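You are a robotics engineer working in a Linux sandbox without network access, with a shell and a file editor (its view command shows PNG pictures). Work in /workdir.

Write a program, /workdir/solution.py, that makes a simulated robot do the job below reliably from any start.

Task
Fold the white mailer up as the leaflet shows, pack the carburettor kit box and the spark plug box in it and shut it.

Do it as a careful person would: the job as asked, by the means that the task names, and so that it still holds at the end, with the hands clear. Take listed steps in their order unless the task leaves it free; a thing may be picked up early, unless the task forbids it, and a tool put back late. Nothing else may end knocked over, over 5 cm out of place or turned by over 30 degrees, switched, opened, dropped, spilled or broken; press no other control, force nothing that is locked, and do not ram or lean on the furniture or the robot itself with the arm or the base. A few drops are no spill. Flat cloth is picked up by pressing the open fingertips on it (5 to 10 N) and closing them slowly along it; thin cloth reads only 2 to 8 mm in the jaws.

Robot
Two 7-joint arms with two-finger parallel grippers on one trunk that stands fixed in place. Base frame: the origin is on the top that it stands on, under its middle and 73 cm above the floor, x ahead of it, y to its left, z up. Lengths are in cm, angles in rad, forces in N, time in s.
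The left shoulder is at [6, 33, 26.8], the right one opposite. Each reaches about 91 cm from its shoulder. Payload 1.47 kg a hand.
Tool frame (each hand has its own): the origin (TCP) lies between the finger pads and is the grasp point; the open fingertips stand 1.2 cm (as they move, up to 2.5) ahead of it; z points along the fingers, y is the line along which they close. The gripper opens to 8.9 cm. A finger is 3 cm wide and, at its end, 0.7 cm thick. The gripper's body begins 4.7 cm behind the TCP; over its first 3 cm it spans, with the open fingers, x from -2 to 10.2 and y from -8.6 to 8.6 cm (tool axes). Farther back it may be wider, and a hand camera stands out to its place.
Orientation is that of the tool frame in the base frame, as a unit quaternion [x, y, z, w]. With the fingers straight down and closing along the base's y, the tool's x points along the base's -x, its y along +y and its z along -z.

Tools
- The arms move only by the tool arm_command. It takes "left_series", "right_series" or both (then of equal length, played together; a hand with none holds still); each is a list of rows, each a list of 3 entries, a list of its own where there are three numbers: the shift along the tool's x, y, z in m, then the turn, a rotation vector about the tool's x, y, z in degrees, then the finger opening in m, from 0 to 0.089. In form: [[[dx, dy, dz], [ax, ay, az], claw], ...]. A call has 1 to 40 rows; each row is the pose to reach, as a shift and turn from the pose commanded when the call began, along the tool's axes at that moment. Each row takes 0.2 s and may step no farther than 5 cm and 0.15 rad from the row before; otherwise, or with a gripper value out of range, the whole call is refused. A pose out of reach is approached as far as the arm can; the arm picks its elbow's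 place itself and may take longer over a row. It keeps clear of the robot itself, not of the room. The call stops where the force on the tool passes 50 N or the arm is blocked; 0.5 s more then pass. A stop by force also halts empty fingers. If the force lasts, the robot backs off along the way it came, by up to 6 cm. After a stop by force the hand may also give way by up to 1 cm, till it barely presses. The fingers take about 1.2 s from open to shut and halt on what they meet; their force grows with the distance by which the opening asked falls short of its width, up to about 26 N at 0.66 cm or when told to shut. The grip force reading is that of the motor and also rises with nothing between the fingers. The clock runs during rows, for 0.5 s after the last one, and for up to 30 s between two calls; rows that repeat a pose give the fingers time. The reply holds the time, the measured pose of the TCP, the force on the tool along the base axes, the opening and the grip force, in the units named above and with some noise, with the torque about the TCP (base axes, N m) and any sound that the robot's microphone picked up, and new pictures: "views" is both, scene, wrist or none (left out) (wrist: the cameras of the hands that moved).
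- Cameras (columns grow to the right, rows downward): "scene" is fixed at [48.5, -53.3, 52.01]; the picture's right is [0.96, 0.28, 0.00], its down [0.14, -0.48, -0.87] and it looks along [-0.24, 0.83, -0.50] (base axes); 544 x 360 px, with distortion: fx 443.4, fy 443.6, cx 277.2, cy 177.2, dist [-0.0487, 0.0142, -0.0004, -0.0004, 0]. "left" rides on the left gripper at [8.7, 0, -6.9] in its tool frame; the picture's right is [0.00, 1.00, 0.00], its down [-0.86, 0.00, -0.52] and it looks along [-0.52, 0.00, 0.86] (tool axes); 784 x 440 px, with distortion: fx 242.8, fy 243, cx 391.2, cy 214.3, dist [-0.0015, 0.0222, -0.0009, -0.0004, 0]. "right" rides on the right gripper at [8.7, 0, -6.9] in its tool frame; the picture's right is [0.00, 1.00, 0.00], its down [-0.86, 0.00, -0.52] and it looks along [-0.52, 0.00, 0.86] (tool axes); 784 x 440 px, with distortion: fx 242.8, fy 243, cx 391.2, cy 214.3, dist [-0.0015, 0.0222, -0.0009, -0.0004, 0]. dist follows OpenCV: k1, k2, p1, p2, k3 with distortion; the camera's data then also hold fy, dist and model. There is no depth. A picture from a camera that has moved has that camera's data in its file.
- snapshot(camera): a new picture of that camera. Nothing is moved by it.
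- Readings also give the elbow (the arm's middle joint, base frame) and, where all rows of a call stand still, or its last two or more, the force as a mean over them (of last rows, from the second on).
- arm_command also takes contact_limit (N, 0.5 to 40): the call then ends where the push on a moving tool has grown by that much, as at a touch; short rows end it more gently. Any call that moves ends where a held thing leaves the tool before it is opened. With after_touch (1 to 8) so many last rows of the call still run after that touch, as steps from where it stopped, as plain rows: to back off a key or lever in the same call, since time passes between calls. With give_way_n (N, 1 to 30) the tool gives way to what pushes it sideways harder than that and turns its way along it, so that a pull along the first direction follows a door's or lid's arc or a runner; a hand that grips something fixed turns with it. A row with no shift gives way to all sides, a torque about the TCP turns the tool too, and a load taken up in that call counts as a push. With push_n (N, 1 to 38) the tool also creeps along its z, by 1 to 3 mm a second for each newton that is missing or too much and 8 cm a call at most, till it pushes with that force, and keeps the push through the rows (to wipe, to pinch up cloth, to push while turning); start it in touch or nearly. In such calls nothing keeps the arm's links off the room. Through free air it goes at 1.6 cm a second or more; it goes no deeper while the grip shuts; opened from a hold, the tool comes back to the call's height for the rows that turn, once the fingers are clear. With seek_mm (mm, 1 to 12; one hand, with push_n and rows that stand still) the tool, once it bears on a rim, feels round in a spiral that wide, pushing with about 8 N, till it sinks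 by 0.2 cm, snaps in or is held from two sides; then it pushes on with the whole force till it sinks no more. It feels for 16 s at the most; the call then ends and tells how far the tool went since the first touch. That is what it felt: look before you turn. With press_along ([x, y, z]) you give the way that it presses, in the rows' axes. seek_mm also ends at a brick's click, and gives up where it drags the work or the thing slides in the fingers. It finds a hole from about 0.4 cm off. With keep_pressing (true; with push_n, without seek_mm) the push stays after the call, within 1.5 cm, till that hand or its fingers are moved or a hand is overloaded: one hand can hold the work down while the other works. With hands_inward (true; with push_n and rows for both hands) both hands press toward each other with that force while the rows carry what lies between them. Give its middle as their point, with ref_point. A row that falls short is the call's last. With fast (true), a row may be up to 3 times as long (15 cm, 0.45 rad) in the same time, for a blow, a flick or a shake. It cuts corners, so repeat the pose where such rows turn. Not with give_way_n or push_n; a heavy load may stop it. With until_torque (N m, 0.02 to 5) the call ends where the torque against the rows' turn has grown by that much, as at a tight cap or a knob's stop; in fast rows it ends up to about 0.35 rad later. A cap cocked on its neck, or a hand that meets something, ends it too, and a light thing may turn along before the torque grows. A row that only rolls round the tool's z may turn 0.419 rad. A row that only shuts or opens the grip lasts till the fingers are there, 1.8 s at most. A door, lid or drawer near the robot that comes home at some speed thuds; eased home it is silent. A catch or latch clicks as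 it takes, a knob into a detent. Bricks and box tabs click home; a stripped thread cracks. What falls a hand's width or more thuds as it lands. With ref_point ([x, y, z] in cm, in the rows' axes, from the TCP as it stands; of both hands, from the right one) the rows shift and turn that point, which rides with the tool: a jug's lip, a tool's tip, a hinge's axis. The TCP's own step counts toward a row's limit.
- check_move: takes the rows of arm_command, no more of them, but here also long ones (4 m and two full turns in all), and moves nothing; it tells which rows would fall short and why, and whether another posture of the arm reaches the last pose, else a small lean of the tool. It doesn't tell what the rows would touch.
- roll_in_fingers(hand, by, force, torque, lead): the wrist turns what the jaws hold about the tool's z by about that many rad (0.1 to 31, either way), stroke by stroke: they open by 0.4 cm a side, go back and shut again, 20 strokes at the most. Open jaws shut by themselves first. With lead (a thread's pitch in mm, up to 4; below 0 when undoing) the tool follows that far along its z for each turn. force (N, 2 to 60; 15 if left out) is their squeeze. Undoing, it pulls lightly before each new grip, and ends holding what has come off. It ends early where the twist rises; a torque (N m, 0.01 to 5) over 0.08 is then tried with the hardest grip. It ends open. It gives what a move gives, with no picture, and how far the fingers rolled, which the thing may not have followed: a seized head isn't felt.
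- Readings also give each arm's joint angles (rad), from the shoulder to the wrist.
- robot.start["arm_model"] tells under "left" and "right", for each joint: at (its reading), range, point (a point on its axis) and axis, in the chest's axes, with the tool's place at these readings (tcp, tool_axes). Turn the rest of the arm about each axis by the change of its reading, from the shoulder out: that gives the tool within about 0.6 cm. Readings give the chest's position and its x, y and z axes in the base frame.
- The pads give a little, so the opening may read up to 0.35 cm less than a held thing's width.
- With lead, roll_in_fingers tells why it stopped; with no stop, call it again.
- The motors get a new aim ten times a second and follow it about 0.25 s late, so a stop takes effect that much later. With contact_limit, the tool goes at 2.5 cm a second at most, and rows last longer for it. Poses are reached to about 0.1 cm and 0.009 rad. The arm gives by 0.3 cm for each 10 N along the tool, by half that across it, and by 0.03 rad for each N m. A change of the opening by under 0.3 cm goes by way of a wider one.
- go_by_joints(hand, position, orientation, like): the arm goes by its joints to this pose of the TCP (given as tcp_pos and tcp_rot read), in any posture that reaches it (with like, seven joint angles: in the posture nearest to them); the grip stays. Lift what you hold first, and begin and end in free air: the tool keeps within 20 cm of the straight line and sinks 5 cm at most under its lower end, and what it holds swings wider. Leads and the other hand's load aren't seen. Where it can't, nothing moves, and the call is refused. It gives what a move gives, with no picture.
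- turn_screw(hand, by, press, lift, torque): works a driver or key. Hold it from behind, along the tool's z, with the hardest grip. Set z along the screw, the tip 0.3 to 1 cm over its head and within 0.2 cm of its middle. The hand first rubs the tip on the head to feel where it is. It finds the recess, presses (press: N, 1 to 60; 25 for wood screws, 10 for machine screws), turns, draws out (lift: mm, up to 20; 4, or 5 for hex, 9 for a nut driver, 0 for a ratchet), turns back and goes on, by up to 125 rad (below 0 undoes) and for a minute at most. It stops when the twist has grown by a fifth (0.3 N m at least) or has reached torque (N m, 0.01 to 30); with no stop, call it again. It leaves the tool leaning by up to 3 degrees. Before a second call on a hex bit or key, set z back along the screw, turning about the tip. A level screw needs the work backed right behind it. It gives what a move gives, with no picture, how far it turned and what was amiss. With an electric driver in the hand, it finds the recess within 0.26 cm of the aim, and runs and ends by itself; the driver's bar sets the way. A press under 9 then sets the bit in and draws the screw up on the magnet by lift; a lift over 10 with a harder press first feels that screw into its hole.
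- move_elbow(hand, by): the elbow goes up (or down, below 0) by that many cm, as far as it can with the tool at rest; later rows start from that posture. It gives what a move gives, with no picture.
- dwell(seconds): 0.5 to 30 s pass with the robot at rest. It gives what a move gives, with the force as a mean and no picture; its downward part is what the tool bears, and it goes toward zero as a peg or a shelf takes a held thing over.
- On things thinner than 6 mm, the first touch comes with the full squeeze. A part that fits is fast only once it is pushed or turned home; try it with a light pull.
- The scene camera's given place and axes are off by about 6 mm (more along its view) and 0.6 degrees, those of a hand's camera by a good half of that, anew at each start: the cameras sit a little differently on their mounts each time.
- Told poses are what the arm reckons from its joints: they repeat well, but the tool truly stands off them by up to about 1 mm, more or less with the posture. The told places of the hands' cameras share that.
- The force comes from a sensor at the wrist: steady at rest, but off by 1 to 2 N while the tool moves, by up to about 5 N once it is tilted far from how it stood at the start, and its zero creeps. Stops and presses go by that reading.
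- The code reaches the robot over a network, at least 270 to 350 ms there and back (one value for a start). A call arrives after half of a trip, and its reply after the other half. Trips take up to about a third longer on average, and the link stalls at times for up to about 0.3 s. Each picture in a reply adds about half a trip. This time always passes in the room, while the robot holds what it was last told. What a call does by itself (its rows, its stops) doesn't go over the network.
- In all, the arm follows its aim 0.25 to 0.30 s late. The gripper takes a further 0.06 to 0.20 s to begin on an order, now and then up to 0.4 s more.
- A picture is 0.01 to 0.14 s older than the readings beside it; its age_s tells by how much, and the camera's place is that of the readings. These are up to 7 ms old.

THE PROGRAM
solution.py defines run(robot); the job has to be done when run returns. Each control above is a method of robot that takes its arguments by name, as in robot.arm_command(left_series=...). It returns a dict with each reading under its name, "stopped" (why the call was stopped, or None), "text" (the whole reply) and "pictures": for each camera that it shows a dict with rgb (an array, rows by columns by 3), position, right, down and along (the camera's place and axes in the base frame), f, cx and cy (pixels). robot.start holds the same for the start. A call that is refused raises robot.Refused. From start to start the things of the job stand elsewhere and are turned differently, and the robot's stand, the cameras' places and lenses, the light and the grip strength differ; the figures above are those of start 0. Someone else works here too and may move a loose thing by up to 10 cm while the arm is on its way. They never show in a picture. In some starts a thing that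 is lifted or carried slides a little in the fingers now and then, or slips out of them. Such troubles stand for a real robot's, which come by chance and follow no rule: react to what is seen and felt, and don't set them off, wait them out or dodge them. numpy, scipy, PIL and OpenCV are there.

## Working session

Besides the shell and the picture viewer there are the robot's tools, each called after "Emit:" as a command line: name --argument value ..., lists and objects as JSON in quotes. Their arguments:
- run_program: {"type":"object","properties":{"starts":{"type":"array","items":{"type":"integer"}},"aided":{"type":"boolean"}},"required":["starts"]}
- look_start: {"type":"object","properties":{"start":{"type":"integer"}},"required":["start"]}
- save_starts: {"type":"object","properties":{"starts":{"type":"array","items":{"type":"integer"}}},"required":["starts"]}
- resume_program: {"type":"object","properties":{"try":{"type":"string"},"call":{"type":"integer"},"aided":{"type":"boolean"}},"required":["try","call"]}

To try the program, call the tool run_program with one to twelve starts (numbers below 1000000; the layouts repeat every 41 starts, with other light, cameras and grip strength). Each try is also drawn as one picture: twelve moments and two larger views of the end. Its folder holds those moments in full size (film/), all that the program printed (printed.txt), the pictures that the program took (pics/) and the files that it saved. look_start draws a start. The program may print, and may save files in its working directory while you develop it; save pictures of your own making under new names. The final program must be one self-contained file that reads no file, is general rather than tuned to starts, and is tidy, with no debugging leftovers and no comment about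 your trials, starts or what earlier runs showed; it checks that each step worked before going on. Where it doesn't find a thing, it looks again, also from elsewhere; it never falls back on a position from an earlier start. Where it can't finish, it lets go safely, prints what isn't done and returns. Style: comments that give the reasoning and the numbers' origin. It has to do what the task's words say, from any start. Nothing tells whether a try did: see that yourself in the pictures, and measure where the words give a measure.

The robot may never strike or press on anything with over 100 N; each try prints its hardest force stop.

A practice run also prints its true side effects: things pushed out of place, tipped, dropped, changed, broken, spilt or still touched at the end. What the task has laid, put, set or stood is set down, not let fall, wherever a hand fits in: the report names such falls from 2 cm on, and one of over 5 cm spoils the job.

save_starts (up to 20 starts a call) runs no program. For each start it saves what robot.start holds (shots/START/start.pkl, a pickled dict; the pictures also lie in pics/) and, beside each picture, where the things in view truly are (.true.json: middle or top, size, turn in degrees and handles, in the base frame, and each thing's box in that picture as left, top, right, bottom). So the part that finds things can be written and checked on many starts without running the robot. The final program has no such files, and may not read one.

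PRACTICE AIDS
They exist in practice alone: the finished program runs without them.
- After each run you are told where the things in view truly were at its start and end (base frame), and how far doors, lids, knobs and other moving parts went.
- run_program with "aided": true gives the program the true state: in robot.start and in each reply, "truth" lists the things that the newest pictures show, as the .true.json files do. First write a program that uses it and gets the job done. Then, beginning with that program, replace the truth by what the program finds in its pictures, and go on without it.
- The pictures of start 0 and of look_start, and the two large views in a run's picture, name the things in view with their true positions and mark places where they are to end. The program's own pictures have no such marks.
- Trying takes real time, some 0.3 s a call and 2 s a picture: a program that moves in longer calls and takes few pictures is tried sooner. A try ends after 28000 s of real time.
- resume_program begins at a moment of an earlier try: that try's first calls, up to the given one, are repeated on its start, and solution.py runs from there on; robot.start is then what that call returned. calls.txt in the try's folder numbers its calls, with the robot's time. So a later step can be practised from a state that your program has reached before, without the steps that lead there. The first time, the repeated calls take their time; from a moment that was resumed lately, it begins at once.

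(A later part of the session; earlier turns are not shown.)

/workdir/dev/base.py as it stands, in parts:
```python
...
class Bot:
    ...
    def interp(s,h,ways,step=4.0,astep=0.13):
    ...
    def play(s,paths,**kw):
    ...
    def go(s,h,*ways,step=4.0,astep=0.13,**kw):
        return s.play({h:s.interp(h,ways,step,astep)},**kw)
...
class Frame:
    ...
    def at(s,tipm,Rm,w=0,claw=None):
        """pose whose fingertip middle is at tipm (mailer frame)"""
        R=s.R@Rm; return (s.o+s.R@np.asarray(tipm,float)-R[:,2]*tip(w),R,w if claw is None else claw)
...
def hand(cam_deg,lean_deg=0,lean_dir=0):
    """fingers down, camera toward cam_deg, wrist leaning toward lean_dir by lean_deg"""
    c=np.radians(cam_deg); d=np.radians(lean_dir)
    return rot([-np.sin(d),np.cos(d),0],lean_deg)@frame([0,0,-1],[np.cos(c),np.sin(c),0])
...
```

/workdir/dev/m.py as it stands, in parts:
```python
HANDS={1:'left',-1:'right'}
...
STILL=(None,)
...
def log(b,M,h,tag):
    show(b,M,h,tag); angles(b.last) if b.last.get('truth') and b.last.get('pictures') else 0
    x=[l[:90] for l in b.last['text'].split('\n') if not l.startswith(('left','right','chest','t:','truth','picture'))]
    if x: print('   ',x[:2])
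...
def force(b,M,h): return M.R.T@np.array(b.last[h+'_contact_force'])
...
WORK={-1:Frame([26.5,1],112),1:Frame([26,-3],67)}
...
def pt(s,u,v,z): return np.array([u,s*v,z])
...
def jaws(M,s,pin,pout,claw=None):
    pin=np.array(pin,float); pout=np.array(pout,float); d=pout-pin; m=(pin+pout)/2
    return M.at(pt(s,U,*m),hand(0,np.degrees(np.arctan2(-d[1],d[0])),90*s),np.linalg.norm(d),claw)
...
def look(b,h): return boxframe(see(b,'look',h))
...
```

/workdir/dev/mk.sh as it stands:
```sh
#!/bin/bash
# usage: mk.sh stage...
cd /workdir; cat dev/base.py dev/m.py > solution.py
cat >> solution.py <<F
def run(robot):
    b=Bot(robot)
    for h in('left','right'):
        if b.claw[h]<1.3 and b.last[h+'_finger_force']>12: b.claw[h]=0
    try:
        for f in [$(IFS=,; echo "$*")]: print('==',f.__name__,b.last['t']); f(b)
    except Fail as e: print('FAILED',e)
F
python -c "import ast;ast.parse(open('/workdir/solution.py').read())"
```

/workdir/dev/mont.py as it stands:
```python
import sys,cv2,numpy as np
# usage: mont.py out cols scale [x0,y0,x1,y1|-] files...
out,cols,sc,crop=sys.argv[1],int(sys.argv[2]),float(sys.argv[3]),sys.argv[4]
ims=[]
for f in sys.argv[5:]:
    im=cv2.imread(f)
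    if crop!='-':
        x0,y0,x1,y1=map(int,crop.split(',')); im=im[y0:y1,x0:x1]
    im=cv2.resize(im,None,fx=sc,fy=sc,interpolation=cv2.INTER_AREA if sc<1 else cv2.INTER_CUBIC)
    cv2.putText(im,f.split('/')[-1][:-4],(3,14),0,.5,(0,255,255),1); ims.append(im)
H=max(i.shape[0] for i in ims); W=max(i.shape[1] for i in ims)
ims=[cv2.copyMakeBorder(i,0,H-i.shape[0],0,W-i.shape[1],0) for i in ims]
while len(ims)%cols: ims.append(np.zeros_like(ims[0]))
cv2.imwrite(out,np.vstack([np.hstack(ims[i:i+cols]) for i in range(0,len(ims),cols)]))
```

Emit:
resume_program --try "041_start31" --call 65 --aided true

```text
start 31: the program ran to its end; ended at 248 s after 18 calls; force stops 1, the hardest at 72 N; side effects: mailer right roll is still touched; mailer right inner is still touched; mailer left inner is still touched; picture: runs/042_start31/film.png
truly, at the start (base frame, cm): white mailer middle [23.3, 5.2, 0.2], turned 119.0 degrees; carburettor kit box middle [17.3, 37.9, 0.9], turned -52.0 degrees; white mailer inside top [23.0, 5.0, 0.3], turned 119.0 degrees; spark plug box middle [25.9, -34.3, 1.1], turned -84.0 degrees; white mailer left front ear middle [35.9, -0.7, 0.2], turned to -0.0 degrees (shut 90.0, open 0.0); white mailer left inner wall middle [32.8, -11.7, 0.2], turned to -0.0 degrees (shut 90.0, open 0.0); white mailer left wall top middle [31.1, -8.8, 0.2], turned to -0.0 degrees (shut 90.0, open 0.0); blue t-shirt middle [-3.3, 65.3, 4.8], its own corners (two of the hem, then the upper outer ends) [[-12.7, 64.4, 0.8], [-2.2, 67.2, 0.6], [-11.3, 52.4, 1.6], [-10.2, 71.2, 0.5]], the middle of its top edge [7.7, 62.0, 0.9], 12% lying open; white mailer left outer wall middle [29.4, -5.7, 0.2], turned to -0.0 degrees (shut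 90.0, open 0.0); washing basket middle [-2.5, 63.0, 4.3], turned 90.0 degrees; white mailer front wall middle [30.5, 9.2, 0.2], turned to 0.0 degrees (shut 90.0, open 0.0); white mailer left back ear middle [21.7, -8.6, 0.2], turned to 0.0 degrees (shut 90.0, open 0.0); white mailer back wall middle [16.1, 1.1, 0.2], turned to -0.0 degrees (shut 90.0, open 0.0); white mailer left lid wing middle [14.1, -12.0, 0.2], turned to 0.0 degrees (shut 90.0, open 0.0); white mailer right front ear middle [24.9, 19.0, 0.2], turned to -0.0 degrees (shut 90.0, open 0.0)
truly, at the end (base frame, cm): white mailer middle [27.8, 1.0, 11.9], turned 103.0 degrees; carburettor kit box middle [17.3, 37.9, 0.9], turned -52.0 degrees; white mailer inside top [27.4, 0.9, 11.8], turned 103.0 degrees; spark plug box middle [25.9, -34.3, 1.1], turned -84.0 degrees; white mailer left front ear middle [31.4, -7.5, 16.3], turned to 89.4 degrees (shut 90.0, open 0.0); white mailer right front ear middle [27.4, 10.1, 16.4], turned to 89.6 degrees (shut 90.0, open 0.0); white mailer left outer wall middle [28.6, -8.4, 14.7], turned to 89.8 degrees (shut 90.0, open 0.0); white mailer right outer wall middle [24.4, 9.8, 14.8], turned to 90.1 degrees (shut 90.0, open 0.0); white mailer left inner wall middle [28.3, -7.8, 14.9], turned to 107.2 degrees (shut 90.0, open 0.0); white mailer right inner wall middle [24.4, 9.1, 15.1], turned to 114.7 degrees (shut 90.0, open 0.0); white mailer left wall top middle [27.2, -8.4, 17.6], turned to 72.9 degrees (shut 90.0, open 0.0); white mailer right wall top middle [23.1, 9.1, 17.7], turned to 65.1 degrees (shut 90.0, open 0.0); white mailer right back ear middle [21.7, 8.8, 13.4], turned to 89.6 degrees (shut 90.0, open 0.0); white mailer front wall middle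 [31.5, 1.8, 17.1], turned to 80.9 degrees (shut 90.0, open 0.0); white mailer right lid wing middle [15.4, 8.9, 19.4], turned to 0.1 degrees (shut 90.0, open 0.0); white mailer left lid wing middle [20.1, -11.6, 19.3], turned to 0.7 degrees (shut 90.0, open 0.0)
truly, parts that move: white mailer left front ear turns from 90 (shut) to 0 (open) degrees: -0 at the start, -0 to 167.7 on the way, 89.4 at the end; white mailer left inner wall turns from 90 (shut) to 0 (open) degrees: -0 at the start, -0 to 109.4 on the way, 107.2 at the end; white mailer left wall top turns from 90 (shut) to 0 (open) degrees: -0 at the start, -0 to 87.8 on the way, 72.9 at the end; white mailer left outer wall turns from 90 (shut) to 0 (open) degrees: -0 at the start, -0 to 90.4 on the way, 89.8 at the end; white mailer front wall turns from 90 (shut) to 0 (open) degrees: 0 at the start, 0 to 92 on the way, 80.9 at the end; white mailer left back ear turns from 90 (shut) to 0 (open) degrees: 0 at the start, 0 to 132.4 on the way, 89.5 at the end; white mailer back wall turns from 90 (shut) to 0 (open) degrees: -0 at the start, -0 to 87.5 on the way, 86.8 at the end; white mailer left lid wing turns from 90 (shut) to 0 (open) degrees: 0 at the start, 0 to 0.8 on the way, 0.7 at the end
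row=90 riw=110 rwt=70 fw=91 bw=87 lfe=90 lbe=71 llw=1 low=0 | [26.0, -3.0, 0.2] 67.0 tilt 0
look | rfe=90 row=90 riw=110 rwt=70 fw=91 bw=87 llw=1 lfe=90 lwt=0 lbe=71 | [26.5, 1.0, 0.2] 112.0 tilt 0
back ear right t 220.9 tip [  2.02 -14.9    4.86] F [-1.3  2.2 -0.4] w 0.0 
 | rfe=90 row=90 riw=111 rwt=70 rbe=90 lwt=0 lfe=71 lbe=82 fw=89 llw=1 | [26.5, 1.0, 0.2] 112.0 tilt 0
tilted left t 224.3 tip [2.01 9.11 0.97] F [ 0.3  0.6 -0.4] w 0.91 
 | rfe=90 row=90 riw=111 rwt=69 rbe=90 fw=86 lwt=0 bw=87 | [26.5, 1.1, 1.4] 112.0 tilt 6
half right t 228.7 tip [  1.99 -18.64   6.6 ] F [-0.8  2.3 -0.1] w 0.0 
 | rfe=90 row=90 riw=110 rwt=70 liw=8 rbe=90 lwt=9 fw=84 low=33 bw=87 lfe=75 lbe=82 | [26.6, 1.0, 0.4] 112.0 tilt 1
up right t 231.0 tip [ 2.02 -9.82 11.44] F [-0.8  1.8 -0.7] w 0.0 
 | rfe=90 row=90 riw=111 rwt=70 liw=5 rbe=90 lwt=6 llw=1 fw=84 lfe=88 low=85 lbe=89 | [26.6, 1.0, 0.2] 112.0 tilt 0
tipped right t 233.8 tip [ 2.01 -8.7   7.1 ] F [-0.8  1.6  1.7] w 4.98 
 | rfe=90 row=90 riw=111 lwt=38 rwt=69 liw=11 lfe=90 low=90 lbe=90 llw=1 fw=83 | [26.5, 1.0, 0.2] 112.0 tilt 0
rolled right t 237.4 tip [ 2.04 -7.86  3.06] F [ 0.6 -2.3  2.1] w 3.15 
 | rfe=90 row=90 riw=111 lwt=88 lfe=91 liw=59 low=90 rwt=69 rbe=90 lbe=90 fw=83 llw=1 bw=87 | [26.5, 1.1, 0.2] 112.0 tilt 0
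shut right t 240.4 tip [ 2.04 -8.99  0.59] F [-1.9 -1.9  6.8] w 0.91 
 | rfe=90 lfe=90 low=90 row=90 liw=109 riw=111 rwt=69 lwt=71 lbe=90 rbe=90 fw=83 llw=1 bw=87 | [26.6, 1.1, 0.2] 112.0 tilt 0
opened right t 243.5 tip [ 1.97 -8.96  0.58] F [0.1 0.4 0.3] w 4.03 
 | rfe=90 lfe=90 row=90 low=90 riw=111 liw=107 rwt=69 lwt=72 rbe=90 lbe=90 fw=83 bw=87 llw=1 | [26.6, 1.0, 0.2] 112.0 tilt 0
latch? | rfe=90 lfe=90 row=90 low=90 riw=111 liw=106 rwt=69 lwt=72 rbe=90 lbe=90 fw=82 bw=87 llw=1 | [26.6, 1.0, 0.2] 112.0 tilt 0
['base', 'spark plug box', 'right front ear', 'left front ear', 'right outer wall', 'left outer wall', 'right inner wall', 'left inner wall', 'right wall top', 'left wall top', 'right back ear', 'left back ear', 'front wall', 'right lid wing', 'back wall', 'left lid wing']
STOP stopped in row 11 (left hand): the force on the tool passed its limit at 72 N (the reading
tray right t 247.8 tip [  1.   -11.03  13.8 ] F [ 6.2 18.6  0.3] w 4.37 
 | lfe=89 rfe=90 row=90 low=90 riw=115 liw=107 lwt=73 rwt=65 rbe=90 fw=81 llw=1 | [27.7, 1.2, 12.0] 103.0 tilt 25
    ['stops so far: 1, the hardest at 72 N', 'stopped in row 11 (left hand): the force on the tool passed its limit at 72 N (the reading']
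```

View /workdir/runs/042_start31/film.png

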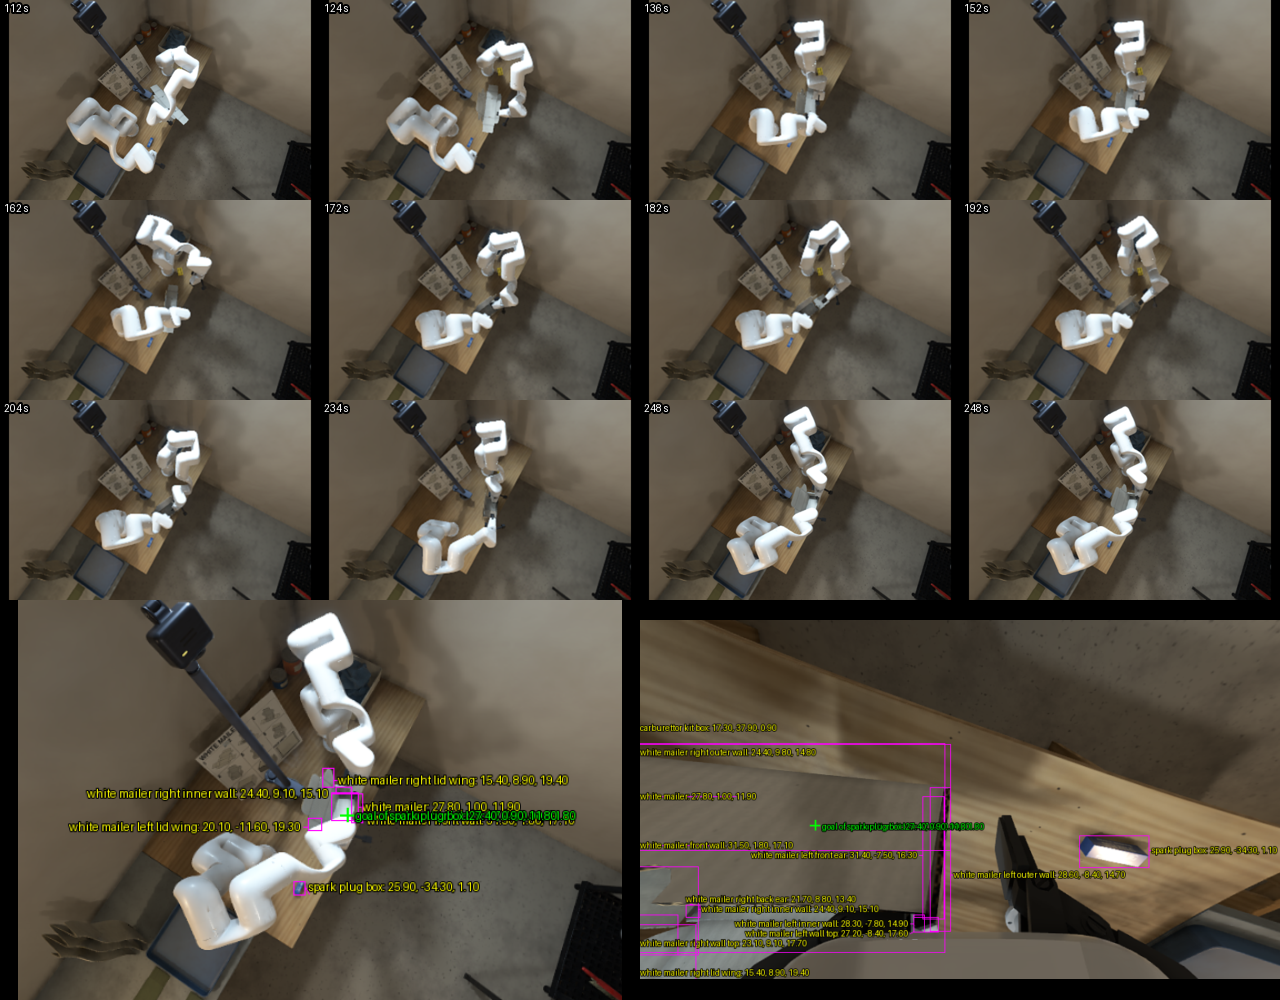

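```bash
cd /workdir; ls runs/042_start31/pics | tail -12; tail -20 runs/042_start31/calls.txt
```

```text
107_right.json
107_right.png
108_right.json
108_right.png
109_right.json
109_right.png
110_left.json
110_left.png
110_right.json
110_right.png
110_scene.json
110_scene.png
64 204.1 s arm_command
65 204.6 s snapshot
66 205.1 s snapshot
67 206.6 s arm_command
68 210.4 s arm_command
69 213.5 s arm_command
70 213.9 s snapshot
71 220.9 s arm_command
72 223.0 s arm_command
73 224.3 s arm_command
74 225.6 s arm_command
75 227.1 s arm_command
76 228.7 s arm_command
77 231.0 s arm_command
78 233.8 s arm_command
79 237.4 s arm_command
80 240.4 s arm_command
81 243.5 s arm_command
82 244.1 s snapshot
83 247.8 s arm_command
```

```bash
cd /workdir; python dev/mont.py /tmp/m.png 2 1 - runs/042_start31/pics/109_right.png runs/042_start31/pics/110_left.png runs/042_start31/pics/110_right.png runs/042_start31/pics/110_scene.png; grep -n "" runs/042_start31/printed.txt | tail -5
```

```text
25:['base', 'spark plug box', 'right front ear', 'left front ear', 'right outer wall', 'left outer wall', 'right inner wall', 'left inner wall', 'right wall top', 'left wall top', 'right back ear', 'left back ear', 'front wall', 'right lid wing', 'back wall', 'left lid wing']
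26:STOP stopped in row 11 (left hand): the force on the tool passed its limit at 72 N (the reading
27:tray right t 247.8 tip [  1.   -11.03  13.8 ] F [ 6.2 18.6  0.3] w 4.37 
28: | lfe=89 rfe=90 row=90 low=90 riw=115 liw=107 lwt=73 rwt=65 rbe=90 fw=81 llw=1 | [27.7, 1.2, 12.0] 103.0 tilt 25
29:    ['stops so far: 1, the hardest at 72 N', 'stopped in row 11 (left hand): the force on the tool passed its limit at 72 N (the reading']
```

View /tmp/m.png

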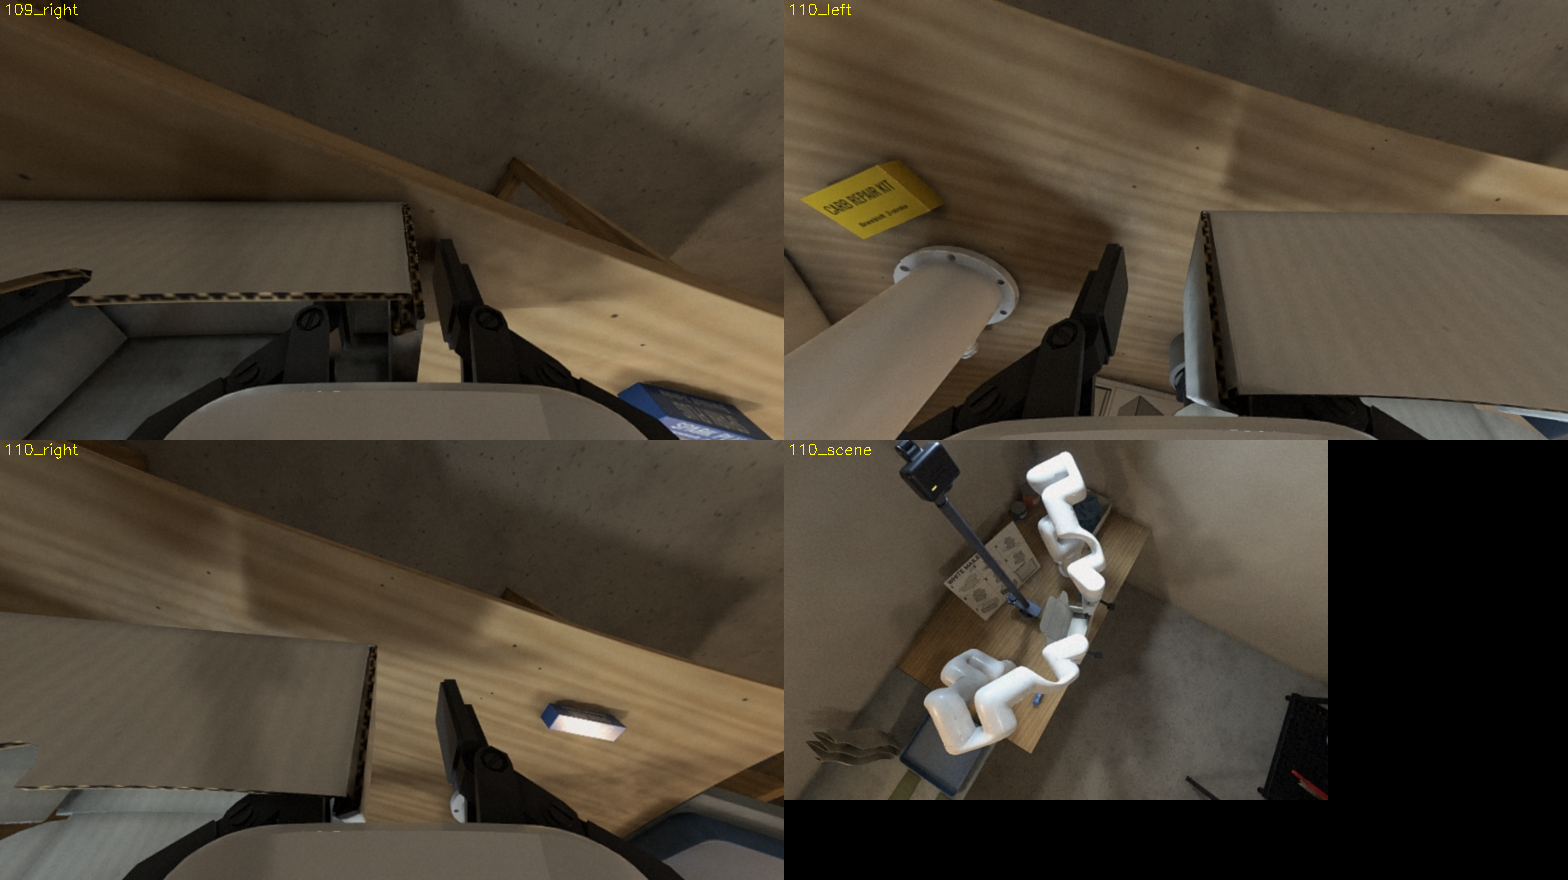

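```bash
cd /workdir; cat >> dev/m.py <<'E'
def leave(b):
    M=WORK[-1]=look(b,'right')
    b.go('left',jaws(M,1,(7,.7),(11,.7)),STILL,STILL,STILL,STILL,views='wrist'); log(b,M,'left','open')
    for z in(2,4,7,10):
        b.play({h:b.interp(h,[jaws(M,t,(7,z),(11,z))]) for t,h in HANDS.items()},views='wrist'); log(b,M,'left',z); log(b,M,'right',z)
E
dev/mk.sh leave
```

```text
(no output)
```

Emit:
resume_program --try "042_start31" --call 82 --aided true

```text
start 31: the program ran to its end; ended at 253 s after 6 calls; force stops 0; side effects: mailer right side is still touched; mailer right inner is still touched; mailer front is still touched; picture: runs/043_start31/film.png
truly, at the start (base frame, cm): white mailer middle [23.3, 5.2, 0.2], turned 119.0 degrees; carburettor kit box middle [17.3, 37.9, 0.9], turned -52.0 degrees; white mailer inside top [23.0, 5.0, 0.3], turned 119.0 degrees; spark plug box middle [25.9, -34.3, 1.1], turned -84.0 degrees; white mailer left front ear middle [35.9, -0.7, 0.2], turned to -0.0 degrees (shut 90.0, open 0.0); white mailer left inner wall middle [32.8, -11.7, 0.2], turned to -0.0 degrees (shut 90.0, open 0.0); white mailer left wall top middle [31.1, -8.8, 0.2], turned to -0.0 degrees (shut 90.0, open 0.0); blue t-shirt middle [-3.3, 65.3, 4.8], its own corners (two of the hem, then the upper outer ends) [[-12.7, 64.4, 0.8], [-2.2, 67.2, 0.6], [-11.3, 52.4, 1.6], [-10.2, 71.2, 0.5]], the middle of its top edge [7.7, 62.0, 0.9], 12% lying open; white mailer left outer wall middle [29.4, -5.7, 0.2], turned to -0.0 degrees (shut 90.0, open 0.0); washing basket middle [-2.5, 63.0, 4.3], turned 90.0 degrees; white mailer front wall middle [30.5, 9.2, 0.2], turned to 0.0 degrees (shut 90.0, open 0.0);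 white mailer left back ear middle [21.7, -8.6, 0.2], turned to 0.0 degrees (shut 90.0, open 0.0); white mailer back wall middle [16.1, 1.1, 0.2], turned to -0.0 degrees (shut 90.0, open 0.0); white mailer left lid wing middle [14.1, -12.0, 0.2], turned to 0.0 degrees (shut 90.0, open 0.0); white mailer right front ear middle [24.9, 19.0, 0.2], turned to -0.0 degrees (shut 90.0, open 0.0)
truly, at the end (base frame, cm): white mailer middle [28.3, 4.2, 5.6], turned 122.0 degrees; carburettor kit box middle [17.3, 37.9, 0.9], turned -52.0 degrees; white mailer inside top [28.0, 4.0, 5.4], turned 122.0 degrees; spark plug box middle [25.9, -34.3, 1.1], turned -84.0 degrees; white mailer right front ear middle [25.1, 10.9, 12.5], turned to 89.0 degrees (shut 90.0, open 0.0); white mailer right inner wall middle [23.0, 8.2, 10.8], turned to 96.6 degrees (shut 90.0, open 0.0); white mailer right outer wall middle [22.3, 10.4, 10.5], turned to 87.9 degrees (shut 90.0, open 0.0); white mailer right wall top middle [21.1, 8.6, 13.1], turned to 52.3 degrees (shut 90.0, open 0.0); white mailer left wall top middle [30.4, -6.3, 8.1], turned to 72.7 degrees (shut 90.0, open 0.0); white mailer left front ear middle [34.2, -3.8, 7.7], turned to 89.6 degrees (shut 90.0, open 0.0); white mailer right back ear middle [19.9, 9.0, 8.6], turned to 89.0 degrees (shut 90.0, open 0.0); white mailer left inner wall middle [31.4, -4.6, 5.9], turned to 106.4 degrees (shut 90.0, open 0.0); white mailer left outer wall middle [31.8, -5.0, 5.5], turned to 89.7 degrees (shut 90.0, open 0.0); white mailer front wall middle [31.5, 4.3, 11.2], turned to 80.9 degrees (shut 90.0, open 0.0); white mailer left lid wing middle [24.0, -11.9, 7.5], turned to 0.7 degrees (shut 90.0, open 0.0); white mailer back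 wall middle [22.8, 1.0, 4.8], turned to 81.4 degrees (shut 90.0, open 0.0)
truly, parts that move: white mailer left front ear turns from 90 (shut) to 0 (open) degrees: -0 at the start, -0 to 90.7 on the way, 89.6 at the end; white mailer left inner wall turns from 90 (shut) to 0 (open) degrees: -0 at the start, -0 to 109.4 on the way, 106.4 at the end; white mailer left wall top turns from 90 (shut) to 0 (open) degrees: -0 at the start, -0 to 87.8 on the way, 72.7 at the end; white mailer left outer wall turns from 90 (shut) to 0 (open) degrees: -0 at the start, -0 to 90.4 on the way, 89.7 at the end; white mailer front wall turns from 90 (shut) to 0 (open) degrees: 0 at the start, 0 to 91.2 on the way, 80.9 at the end; white mailer left back ear turns from 90 (shut) to 0 (open) degrees: 0 at the start, 0 to 90 on the way, 89.4 at the end; white mailer back wall turns from 90 (shut) to 0 (open) degrees: -0 at the start, -0 to 87.1 on the way, 81.4 at the end; white mailer left lid wing turns from 90 (shut) to 0 (open) degrees: 0 at the start, 0 to 0.8 on the way, 0.7 at the end
== leave 244.1
look | rfe=90 lfe=90 row=90 low=90 riw=111 liw=106 rwt=69 lwt=73 rbe=90 lbe=90 fw=82 bw=87 | [26.5, 1.0, 0.2] 112.0 tilt 0
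open left t 246.6 tip [2.02 9.02 0.73] F [-0.1 -0.2  0.4] w 4.03 
 | rfe=89 low=90 lfe=90 riw=94 liw=106 row=88 lwt=73 rwt=57 lbe=90 rbe=89 fw=81 bw=87 llw=1 | [26.0, 2.4, 0.2] 113.0 tilt 0
2 left t 247.8 tip [1.96 9.   2.05] F [-0.2  0.5 -0.5] w 4.03 
 | lfe=90 rfe=89 riw=94 low=90 row=88 liw=106 lwt=73 rwt=56 lbe=90 fw=81 bw=87 llw=1 | [26.0, 2.5, 1.1] 111.0 tilt 7
2 right t 247.8 tip [ 1.93 -9.    1.94] F [ 0.1  0.1 -0.1] w 4.03 
 | lfe=90 rfe=89 riw=94 low=90 row=88 liw=106 lwt=73 rwt=56 lbe=90 fw=81 bw=87 llw=1 | [26.0, 2.5, 1.1] 111.0 tilt 7
4 left t 249.2 tip [2.02 8.98 3.99] F [-0.1  0.2 -0.2] w 4.07 
 | lfe=90 rfe=89 riw=95 row=88 low=90 liw=106 lwt=73 rwt=55 rbe=89 lbe=89 fw=81 bw=82 | [26.2, 2.7, 2.4] 111.0 tilt 19
4 right t 249.2 tip [ 2.02 -8.97  4.01] F [0.5 0.1 0.2] w 4.03 
 | lfe=90 rfe=89 riw=95 row=88 low=90 liw=106 lwt=73 rwt=55 rbe=89 lbe=89 fw=81 bw=82 | [26.2, 2.7, 2.4] 111.0 tilt 19
7 left t 250.8 tip [1.96 9.05 7.03] F [-0.3 -0.3 -0.9] w 4.07 
 | rfe=89 lfe=90 riw=95 row=88 lwt=73 low=90 liw=106 rwt=54 rbe=89 fw=81 bw=82 llw=1 | [26.5, 3.0, 4.5] 113.0 tilt 24
7 right t 250.8 tip [ 2.04 -9.01  6.99] F [0.2 0.3 0.1] w 4.03 
 | rfe=89 lfe=90 riw=95 row=88 lwt=73 low=90 liw=106 rwt=54 rbe=89 fw=81 bw=82 llw=1 | [26.5, 3.0, 4.5] 113.0 tilt 24
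10 left t 252.3 tip [ 1.91  9.06 10.02] F [-0.2 -0.  -0.1] w 4.07 
 | rfe=89 riw=97 row=88 rwt=52 lwt=73 lfe=90 rbe=89 liw=106 low=90 fw=81 llw=1 bw=81 | [28.3, 4.2, 5.6] 122.0 tilt 39
10 right t 252.3 tip [ 1.92 -8.95  9.98] F [ 0.3 -0.1 -0.4] w 4.03 
 | rfe=89 riw=97 row=88 rwt=52 lwt=73 lfe=90 rbe=89 liw=106 low=90 fw=81 llw=1 bw=81 | [28.3, 4.2, 5.6] 122.0 tilt 39
```

```bash
cd /workdir; grep -il "click\|SOUND" runs/*/printed.txt; grep -ih "click\|SOUND" runs/*/printed.txt | head; tail -22 runs/041_start31/printed.txt | cut -c1-170; grep -h "" runs/030*/printed.txt | tail -30 | cut -c1-170
```

```text
back ear left t 171.9 tip [-3.2   5.8   2.78] F [ 1.  -0.6  0.2] w 0.0 
 | lfe=90 rbe=167 lbe=90 low=1 bw=87 llw=1 fw=92 | [26.0, -3.0, 0.2] 67.0 tilt 0
front ear left t 179.0 tip [2.77 5.78 2.61] F [ 0.1 -0.6 -0.1] w 0.0 
 | lfe=90 rfe=169 lbe=90 low=1 rbe=88 fw=92 llw=1 bw=88 | [26.0, -3.1, 0.2] 66.0 tilt 0
ears left t 182.0 tip [ 2.01 15.    4.93] F [ 0.5 -1.6  0.4] w 0.0 
 | lfe=90 lbe=90 low=1 rfe=88 llw=1 rbe=88 fw=92 bw=88 | [26.0, -3.1, 0.2] 66.0 tilt 0
tilted right t 185.4 tip [-0.54 -9.26  1.67] F [-0.9  0.9 -0.1] w 0.3 
 | lfe=90 lbe=90 low=5 lwt=0 llw=1 fw=92 bw=88 rfe=88 rbe=88 | [26.0, -3.1, 1.1] 67.0 tilt 5
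half left t 189.8 tip [ 1.99 18.66  6.72] F [ 0.7 -1.2 -0.3] w 0.0 
 | lfe=90 lbe=90 riw=7 low=1 rwt=8 lwt=1 llw=1 fw=92 bw=87 row=35 rfe=88 | [26.0, -3.0, 0.2] 67.0 tilt 1
up left t 192.0 tip [ 1.98  9.87 11.61] F [ 0.9 -0.5  0.7] w 0.0 
 | lfe=90 lbe=90 riw=5 low=1 rwt=6 lwt=1 llw=1 fw=92 row=85 rfe=89 bw=87 | [26.0, -3.0, 0.2] 67.0 tilt 0
tipped left t 194.8 tip [1.99 8.72 7.21] F [0.7 0.2 1.1] w 4.9 
 | lfe=90 rwt=35 lbe=90 riw=10 low=1 row=90 rfe=90 rbe=90 lwt=1 llw=1 fw=92 bw=87 | [26.0, -3.1, 0.2] 67.0 tilt 0
rolled left t 198.8 tip [1.95 7.83 3.35] F [-0.7 -0.5  0.9] w 4.75 
 | riw=69 lfe=90 rwt=68 rfe=89 row=86 lbe=90 low=1 rbe=89 lwt=1 fw=91 llw=1 bw=87 | [26.0, -3.0, 0.2] 67.0 tilt 0
shut left t 201.9 tip [1.97 8.92 0.68] F [-1.3  0.2 -0.3] w 0.91 
 | rfe=90 row=90 riw=111 lfe=90 lbe=90 rwt=69 rbe=90 low=1 lwt=1 fw=91 llw=1 bw=87 | [26.0, -3.0, 0.2] 67.0 tilt 0
opened left t 204.1 tip [2.01 8.92 0.68] F [-0.4 -0.2  0.1] w 4.03 
 | rfe=90 row=90 riw=110 lfe=90 lbe=90 rwt=69 rbe=90 low=1 lwt=1 fw=91 llw=1 bw=87 | [26.0, -3.0, 0.2] 67.0 tilt 0
right wall top | rfe=90 row=90 riw=110 lfe=90 lbe=90 rwt=69 rbe=90 low=1 lwt=1 fw=91 llw=1 bw=87 | [26.0, -3.0, 0.2] 67.0 tilt 0
FAILED no latch
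deep left t 104.5 tip [-0.08  7.88  0.71] F [-0.5  0.1  3.9] w 3.33 
 left t 105.9 tip [-0.05  8.64  0.73] F [-0.5 -1.7  3.5] w 1.76 
 | riw=98 row=89 rfe=89 rwt=74 rbe=89 fw=91 low=1 bw=42 lwt=1 | [32.0, -1.8, 0.2] 70.0 tilt 0
[] 8.3
shut left t 107.5 tip [-0.03  9.02  0.72] F [0.2 1.1 4. ] w 0.93 
 | row=90 riw=109 rfe=90 rwt=71 rbe=90 fw=91 low=1 bw=42 lwt=1 | [32.0, -1.8, 0.2] 70.0 tilt 0
[] 21.6
lift left t 109.2 tip [-0.11  9.07  0.99] F [ 0.9  2.3 -3. ] w 0.93 
 | row=90 riw=109 rfe=90 rwt=71 rbe=90 fw=91 low=1 bw=42 lwt=1 | [32.0, -1.8, 0.3] 70.0 tilt 1
[] 21.1
opened left t 110.9 tip [-0.09  8.97  1.11] F [0.2 0.2 0.6] w 4.96 
 | riw=101 row=90 rfe=90 rwt=78 rbe=89 fw=91 low=1 bw=42 lwt=1 | [32.0, -1.8, 0.2] 70.0 tilt 0
[] 0.0
```

```bash
cd /workdir; ls runs/043_start31/pics | tail -14; ls runs/043_start31; python dev/mont.py /tmp/m.png 2 1 - $(ls runs/043_start31/pics/*.png | tail -9 | head -4)
```

```text
115_right.json
115_right.png
116_left.json
116_left.png
116_right.json
116_right.png
117_left.json
117_left.png
117_right.json
117_right.png
118_left.json
118_left.png
118_right.json
118_right.png
calls.txt
film
film.png
pics
printed.txt
solution.py
```

View /tmp/m.png

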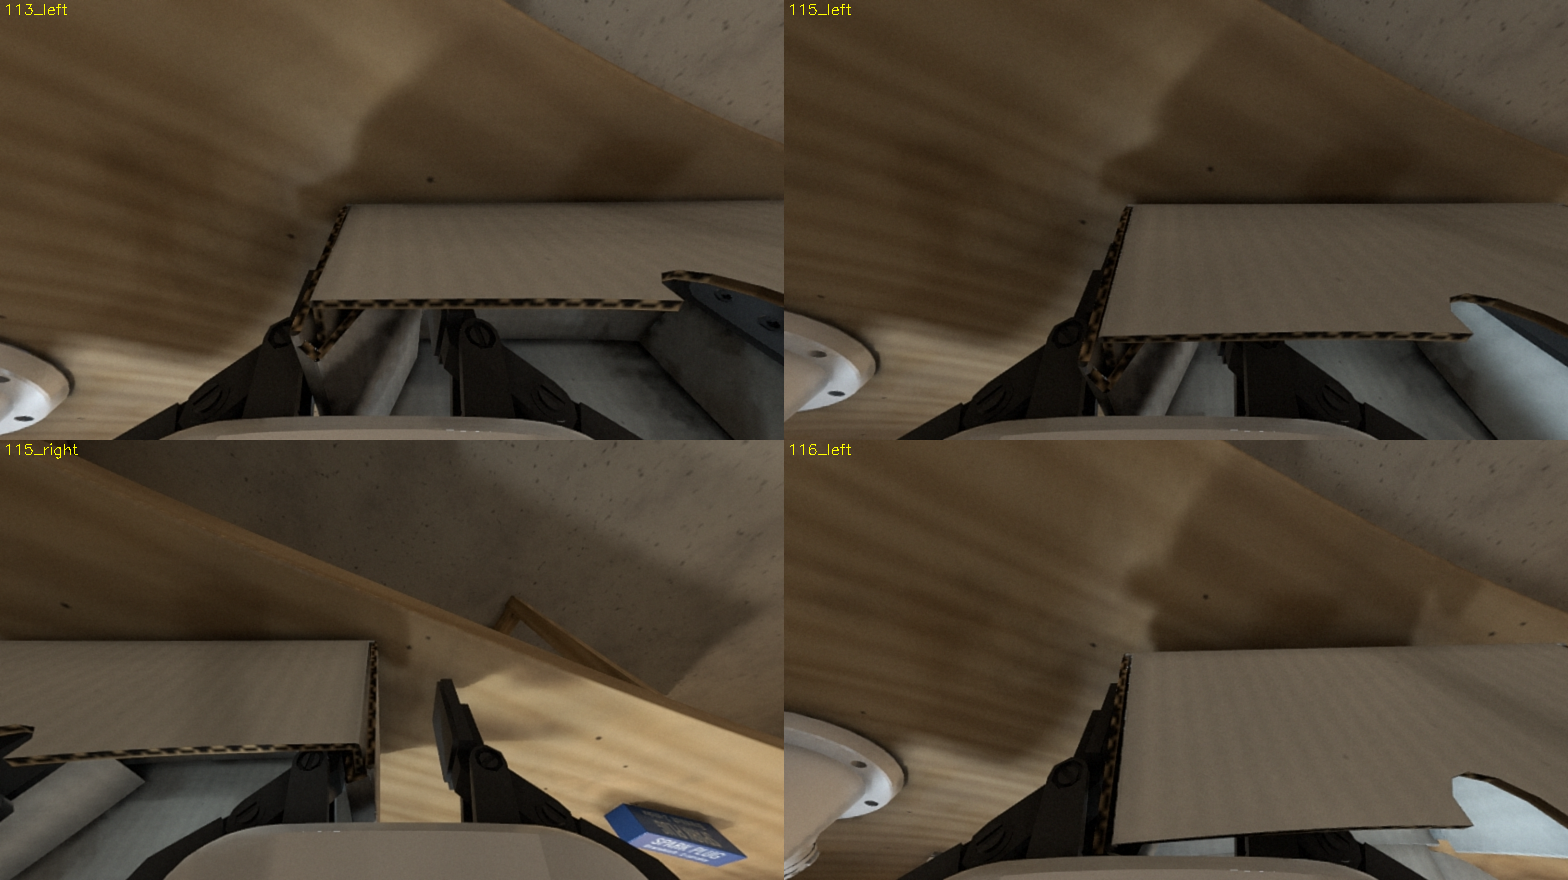

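```bash
cd /workdir
cat >> dev/m.py <<'E'
def seat_pose(M,s,z,w,claw=None,u=-2.3,pitch=32): return M.at(pt(s,u,9.45-w/2,z),hand(0,pitch,0),w,claw)
def seat(b,s):
    M=WORK[-1]; h=HANDS[s]
    b.go(h,jaws(M,s,(7.9,.7),(9.5,.7)),STILL,STILL,jaws(M,s,(7.9,2.8),(9.5,2.8)),seat_pose(M,s,3,1.6),views='wrist',step=1.5); log(b,M,h,'pitched')
    b.go(h,seat_pose(M,s,3,1.05),STILL,STILL,views='wrist'); log(b,M,h,'1.05')
    f0=force(b,M,h)[2]
    for z in np.arange(2.4,1.1,-.2):
        b.go(h,seat_pose(M,s,z,1.05),STILL,STILL,views='wrist',step=.3); log(b,M,h,round(z,1))
        if force(b,M,h)[2]-f0>18: break
    b.go(h,seat_pose(M,s,3,1.05),STILL,views='wrist'); log(b,M,h,'up')
    b.go(h,M.at(pt(s,-2.3,9,3),hand(0,32,0),4),STILL,STILL,STILL,views='wrist'); log(b,M,h,'open')
def seat_r(b): seat(b,-1)
def seat_l(b):
    M=WORK[-1]; b.go('right',seat_pose(M,-1,3,1.0,.7),STILL,STILL,STILL); seat(b,1)
E
dev/mk.sh seat_r seat_l
```

```text
(no output)
```

Emit:
resume_program --try "042_start31" --call 82 --aided true

```text
start 31: the program ran to its end; ended at 285 s after 21 calls; force stops 0; side effects: mailer right inner is still touched; mailer left side is still touched; mailer left inner is still touched; picture: runs/044_start31/film.png
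truly, at the start (base frame, cm): white mailer middle [23.3, 5.2, 0.2], turned 119.0 degrees; carburettor kit box middle [17.3, 37.9, 0.9], turned -52.0 degrees; white mailer inside top [23.0, 5.0, 0.3], turned 119.0 degrees; spark plug box middle [25.9, -34.3, 1.1], turned -84.0 degrees; white mailer left front ear middle [35.9, -0.7, 0.2], turned to -0.0 degrees (shut 90.0, open 0.0); white mailer left inner wall middle [32.8, -11.7, 0.2], turned to -0.0 degrees (shut 90.0, open 0.0); white mailer left wall top middle [31.1, -8.8, 0.2], turned to -0.0 degrees (shut 90.0, open 0.0); blue t-shirt middle [-3.3, 65.3, 4.8], its own corners (two of the hem, then the upper outer ends) [[-12.7, 64.4, 0.8], [-2.2, 67.2, 0.6], [-11.3, 52.4, 1.6], [-10.2, 71.2, 0.5]], the middle of its top edge [7.7, 62.0, 0.9], 12% lying open; white mailer left outer wall middle [29.4, -5.7, 0.2], turned to -0.0 degrees (shut 90.0, open 0.0); washing basket middle [-2.5, 63.0, 4.3], turned 90.0 degrees; white mailer front wall middle [30.5, 9.2, 0.2], turned to 0.0 degrees (shut 90.0, open 0.0); white mailer left back ear middle [21.7, -8.6, 0.2], turned to 0.0 degrees (shut 90.0, open 0.0); white mailer back wall middle [16.1, 1.1, 0.2], turned to -0.0 degrees (shut 90.0, open 0.0); white mailer left lid wing middle [14.1, -12.0, 0.2], turned to 0.0 degrees (shut 90.0, open 0.0); white mailer right front ear middle [24.9, 19.0, 0.2], turned to -0.0 degrees (shut 90.0, open 0.0)
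truly, at the end (base frame, cm): white mailer middle [26.4, 1.1, 0.2], turned 112.0 degrees; carburettor kit box middle [17.3, 37.9, 0.9], turned -52.0 degrees; spark plug box middle [25.9, -34.3, 1.1], turned -84.0 degrees; white mailer left wall top middle [29.8, -7.3, 6.6], turned to 79.3 degrees (shut 90.0, open 0.0); white mailer left inner wall middle [29.7, -7.0, 3.5], turned to 101.1 degrees (shut 90.0, open 0.0); white mailer right inner wall middle [23.5, 8.2, 4.0], turned to 98.8 degrees (shut 90.0, open 0.0); white mailer right wall top middle [22.9, 9.6, 6.6], turned to 60.0 degrees (shut 90.0, open 0.0); white mailer left outer wall middle [29.9, -7.6, 3.4], turned to 89.7 degrees (shut 90.0, open 0.0); white mailer right outer wall middle [22.8, 9.8, 3.3], turned to 88.6 degrees (shut 90.0, open 0.0); white mailer right front ear middle [26.0, 10.7, 3.4], turned to 89.1 degrees (shut 90.0, open 0.0); white mailer left front ear middle [32.9, -6.0, 3.5], turned to 89.4 degrees (shut 90.0, open 0.0); white mailer left lid wing middle [25.1, -10.8, 11.5], turned to 0.7 degrees (shut 90.0, open 0.0); white mailer right lid wing middle [17.0, 8.6, 11.4], turned to 0.1 degrees (shut 90.0, open 0.0); white mailer back wall middle [21.5, -0.9, 3.3], turned to 86.8 degrees (shut 90.0, open 0.0); white mailer front wall middle [31.6, 3.2, 3.3], turned to 81.9 degrees (shut 90.0, open 0.0); white mailer lid middle [21.0, -1.1, 11.5], turned to 0.0 degrees (shut 90.0, open 0.0)
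truly, parts that move: white mailer left front ear turns from 90 (shut) to 0 (open) degrees: -0 at the start, -0 to 90.1 on the way, 89.4 at the end; white mailer left inner wall turns from 90 (shut) to 0 (open) degrees: -0 at the start, -0 to 106.5 on the way, 101.1 at the end; white mailer left wall top turns from 90 (shut) to 0 (open) degrees: -0 at the start, -0 to 81.1 on the way, 79.3 at the end; white mailer left outer wall turns from 90 (shut) to 0 (open) degrees: -0 at the start, -0 to 90.4 on the way, 89.7 at the end; white mailer front wall turns from 90 (shut) to 0 (open) degrees: 0 at the start, 0 to 82.5 on the way, 81.9 at the end; white mailer left back ear turns from 90 (shut) to 0 (open) degrees: 0 at the start, 0 to 89.5 on the way, 89.4 at the end; white mailer back wall turns from 90 (shut) to 0 (open) degrees: -0 at the start, -0 to 86.8 on the way, 86.8 at the end; white mailer left lid wing turns from 90 (shut) to 0 (open) degrees: 0 at the start, 0 to 0.7 on the way, 0.7 at the end
fw=82 bw=87 | [26.5, 1.0, 0.2] 112.0 tilt 0
1.4 right t 259.3 tip [-2.07 -8.94  1.88] F [-6.3 -2.  18. ] w 1.1 
 | liw=98 low=90 rfe=90 row=90 riw=111 lbe=89 lwt=81 rwt=69 lfe=90 llw=1 fw=82 bw=87 | [26.5, 1.0, 0.2] 112.0 tilt 0
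    ['heard: click']
up right t 260.7 tip [-2.29 -8.94  2.97] F [-0.4 -1.  -1.4] w 1.06 
 | rfe=90 liw=98 low=90 lwt=81 row=90 riw=111 lbe=89 rwt=69 lfe=90 llw=1 fw=82 bw=87 | [26.5, 1.0, 0.3] 112.0 tilt 1
open right t 262.6 tip [-2.23 -8.95  2.94] F [-0.6  1.  -0.4] w 3.95 
 | rfe=90 liw=98 lwt=81 low=90 row=90 riw=111 lbe=89 rwt=69 lfe=90 rbe=90 llw=1 fw=82 bw=87 | [26.5, 1.0, 0.2] 112.0 tilt 0
== seat_l 262.6
pitched left t 268.4 tip [-2.28  8.67  3.08] F [1.6 1.2 0. ] w 1.52 
 | rwt=62 riw=110 lwt=80 liw=100 low=90 row=90 rbe=90 rfe=90 lfe=90 llw=1 bw=87 fw=82 | [26.2, 0.9, 0.2] 113.0 tilt 0
1.05 left t 270.8 tip [-2.25  8.92  3.05] F [1.  1.  0.3] w 1.06 
 | rwt=65 riw=113 lwt=80 liw=100 row=90 low=90 rbe=90 rfe=90 lfe=90 llw=1 bw=87 fw=82 | [26.3, 1.0, 0.2] 113.0 tilt 0
2.4 left t 272.9 tip [-2.25  9.    2.44] F [0.2 0.1 1.5] w 1.03 
 | riw=112 row=90 lwt=80 liw=100 low=90 rwt=67 rbe=90 rfe=90 lfe=89 llw=1 bw=87 fw=82 | [26.3, 1.0, 0.2] 113.0 tilt 0
2.2 left t 274.5 tip [-2.33  8.97  2.26] F [-0.1  1.6  2.7] w 1.06 
 | riw=111 row=90 lwt=80 liw=100 low=90 rwt=67 rbe=90 rfe=90 lfe=89 llw=1 bw=87 fw=82 | [26.3, 1.0, 0.2] 113.0 tilt 0
2.0 left t 276.2 tip [-2.28  8.95  2.2 ] F [-0.7  1.2  6.4] w 1.06 
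 | riw=109 row=90 lwt=80 liw=100 low=90 rwt=69 rbe=90 rfe=90 lfe=89 llw=1 bw=87 fw=82 | [26.3, 1.0, 0.2] 113.0 tilt 0
1.8 left t 277.8 tip [-2.24  8.94  2.09] F [-2.5  3.2 12.3] w 1.06 
 | riw=109 row=90 lwt=80 liw=100 low=90 rwt=69 rbe=90 rfe=90 lfe=89 llw=1 bw=87 fw=82 | [26.3, 1.0, 0.2] 113.0 tilt 0
1.6 left t 279.4 tip [-2.21  8.91  2.04] F [-2.2  4.7 15.8] w 1.06 
 | riw=109 row=90 lwt=80 liw=100 low=90 rwt=70 rbe=90 rfe=90 lfe=89 llw=1 bw=87 fw=82 | [26.3, 1.0, 0.2] 113.0 tilt 0
1.4 left t 281.1 tip [-2.14  8.91  1.99] F [-3.4  4.4 20.1] w 1.06 
 | riw=108 row=90 lwt=80 liw=100 low=90 rwt=70 rbe=90 rfe=90 lfe=90 llw=1 bw=87 fw=82 | [26.3, 1.0, 0.2] 113.0 tilt 0
up left t 282.5 tip [-2.27  8.98  2.92] F [ 0.7  0.7 -2. ] w 1.06 
 | riw=111 row=90 lwt=80 liw=100 low=90 rwt=67 rbe=90 rfe=90 lfe=90 llw=1 bw=87 fw=82 | [26.3, 1.1, 0.4] 113.0 tilt 1
open left t 284.4 tip [-2.33  8.99  3.02] F [-0.2 -1.8  0.2] w 3.99 
 | lwt=79 liw=101 riw=99 rwt=60 low=90 row=89 rbe=89 rfe=89 lfe=89 llw=1 bw=87 fw=82 | [26.4, 1.1, 0.2] 112.0 tilt 0
```

```bash
cd /workdir; head -22 runs/044_start31/printed.txt | cut -c1-150; ls runs/044_start31/pics | grep png | tr '\n' ' '
```

```text
== seat_r 244.1
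pitched right t 247.1 tip [-2.32 -8.64  3.  ] F [ 0.2  0.  -0.2] w 1.63 
 | rfe=90 lwt=73 liw=106 row=90 riw=111 low=90 lbe=90 rwt=69 lfe=90 rbe=90 llw=1 fw=82 bw=87 | [26.4, 1.0, 0.2] 111.0 tilt 0
1.05 right t 248.8 tip [-2.26 -8.92  2.99] F [-0.6 -0.9 -0.5] w 1.06 
 | rfe=90 lwt=73 liw=106 row=90 low=90 riw=111 lbe=90 rwt=69 lfe=90 rbe=90 llw=1 fw=81 bw=87 | [26.5, 1.0, 0.2] 112.0 tilt 0
2.4 right t 250.8 tip [-2.24 -8.95  2.35] F [-0.4 -0.4  0. ] w 1.06 
 | liw=106 rfe=90 low=90 row=90 riw=111 lwt=73 lbe=90 rwt=69 lfe=90 llw=1 fw=81 bw=87 | [26.5, 1.0, 0.2] 112.0 tilt 0
2.2 right t 252.6 tip [-2.24 -8.93  2.19] F [-0.4 -0.3  0.8] w 1.03 
 | liw=106 low=90 rfe=90 row=90 riw=111 lbe=90 lwt=74 rwt=69 lfe=90 llw=1 fw=81 bw=87 | [26.5, 1.0, 0.2] 112.0 tilt 0
2.0 right t 254.2 tip [-2.22 -8.95  2.13] F [-2.  -0.4  4.3] w 1.06 
 | liw=104 low=90 rfe=90 row=90 riw=111 lbe=90 lwt=75 rwt=69 lfe=90 llw=1 fw=81 bw=87 | [26.5, 1.0, 0.2] 112.0 tilt 0
1.8 right t 255.9 tip [-2.16 -8.94  2.05] F [-1.8 -2.   8.7] w 1.06 
 | liw=102 low=90 rfe=90 row=90 riw=111 lbe=90 lwt=77 rwt=69 lfe=90 llw=1 fw=81 bw=87 | [26.5, 1.0, 0.2] 112.0 tilt 0
1.6 right t 257.6 tip [-2.15 -8.95  1.95] F [-4.1 -1.4 13.3] w 1.06 
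 | liw=100 low=90 rfe=90 row=90 riw=111 lbe=89 lwt=80 rwt=69 lfe=90 llw=1 fw=82 bw=87 | [26.5, 1.0, 0.2] 112.0 tilt 0
1.4 right t 259.3 tip [-2.07 -8.94  1.88] F [-6.3 -2.  18. ] w 1.1 
 | liw=98 low=90 rfe=90 row=90 riw=111 lbe=89 lwt=81 rwt=69 lfe=90 llw=1 fw=82 bw=87 | [26.5, 1.0, 0.2] 112.0 tilt 0
    ['heard: click']
up right t 260.7 tip [-2.29 -8.94  2.97] F [-0.4 -1.  -1.4] w 1.06 
 | rfe=90 liw=98 low=90 lwt=81 row=90 riw=111 lbe=89 rwt=69 lfe=90 llw=1 fw=82 bw=87 | [26.5, 1.0, 0.3] 112.0 tilt 1
open right t 262.6 tip [-2.23 -8.95  2.94] F [-0.6  1.  -0.4] w 3.95 
 | rfe=90 liw=98 lwt=81 low=90 row=90 riw=111 lbe=89 rwt=69 lfe=90 rbe=90 llw=1 fw=82 bw=87 | [26.5, 1.0, 0.2] 112.0 tilt 0
112_right.png 113_right.png 114_right.png 115_right.png 116_right.png 117_right.png 118_right.png 119_right.png 121_right.png 122_right.png 123_right.png 125_left.png 126_left.png 127_left.png 129_left.png 130_left.png 131_left.png 132_left.png 133_left.png 134_left.png 135_left.png 
```

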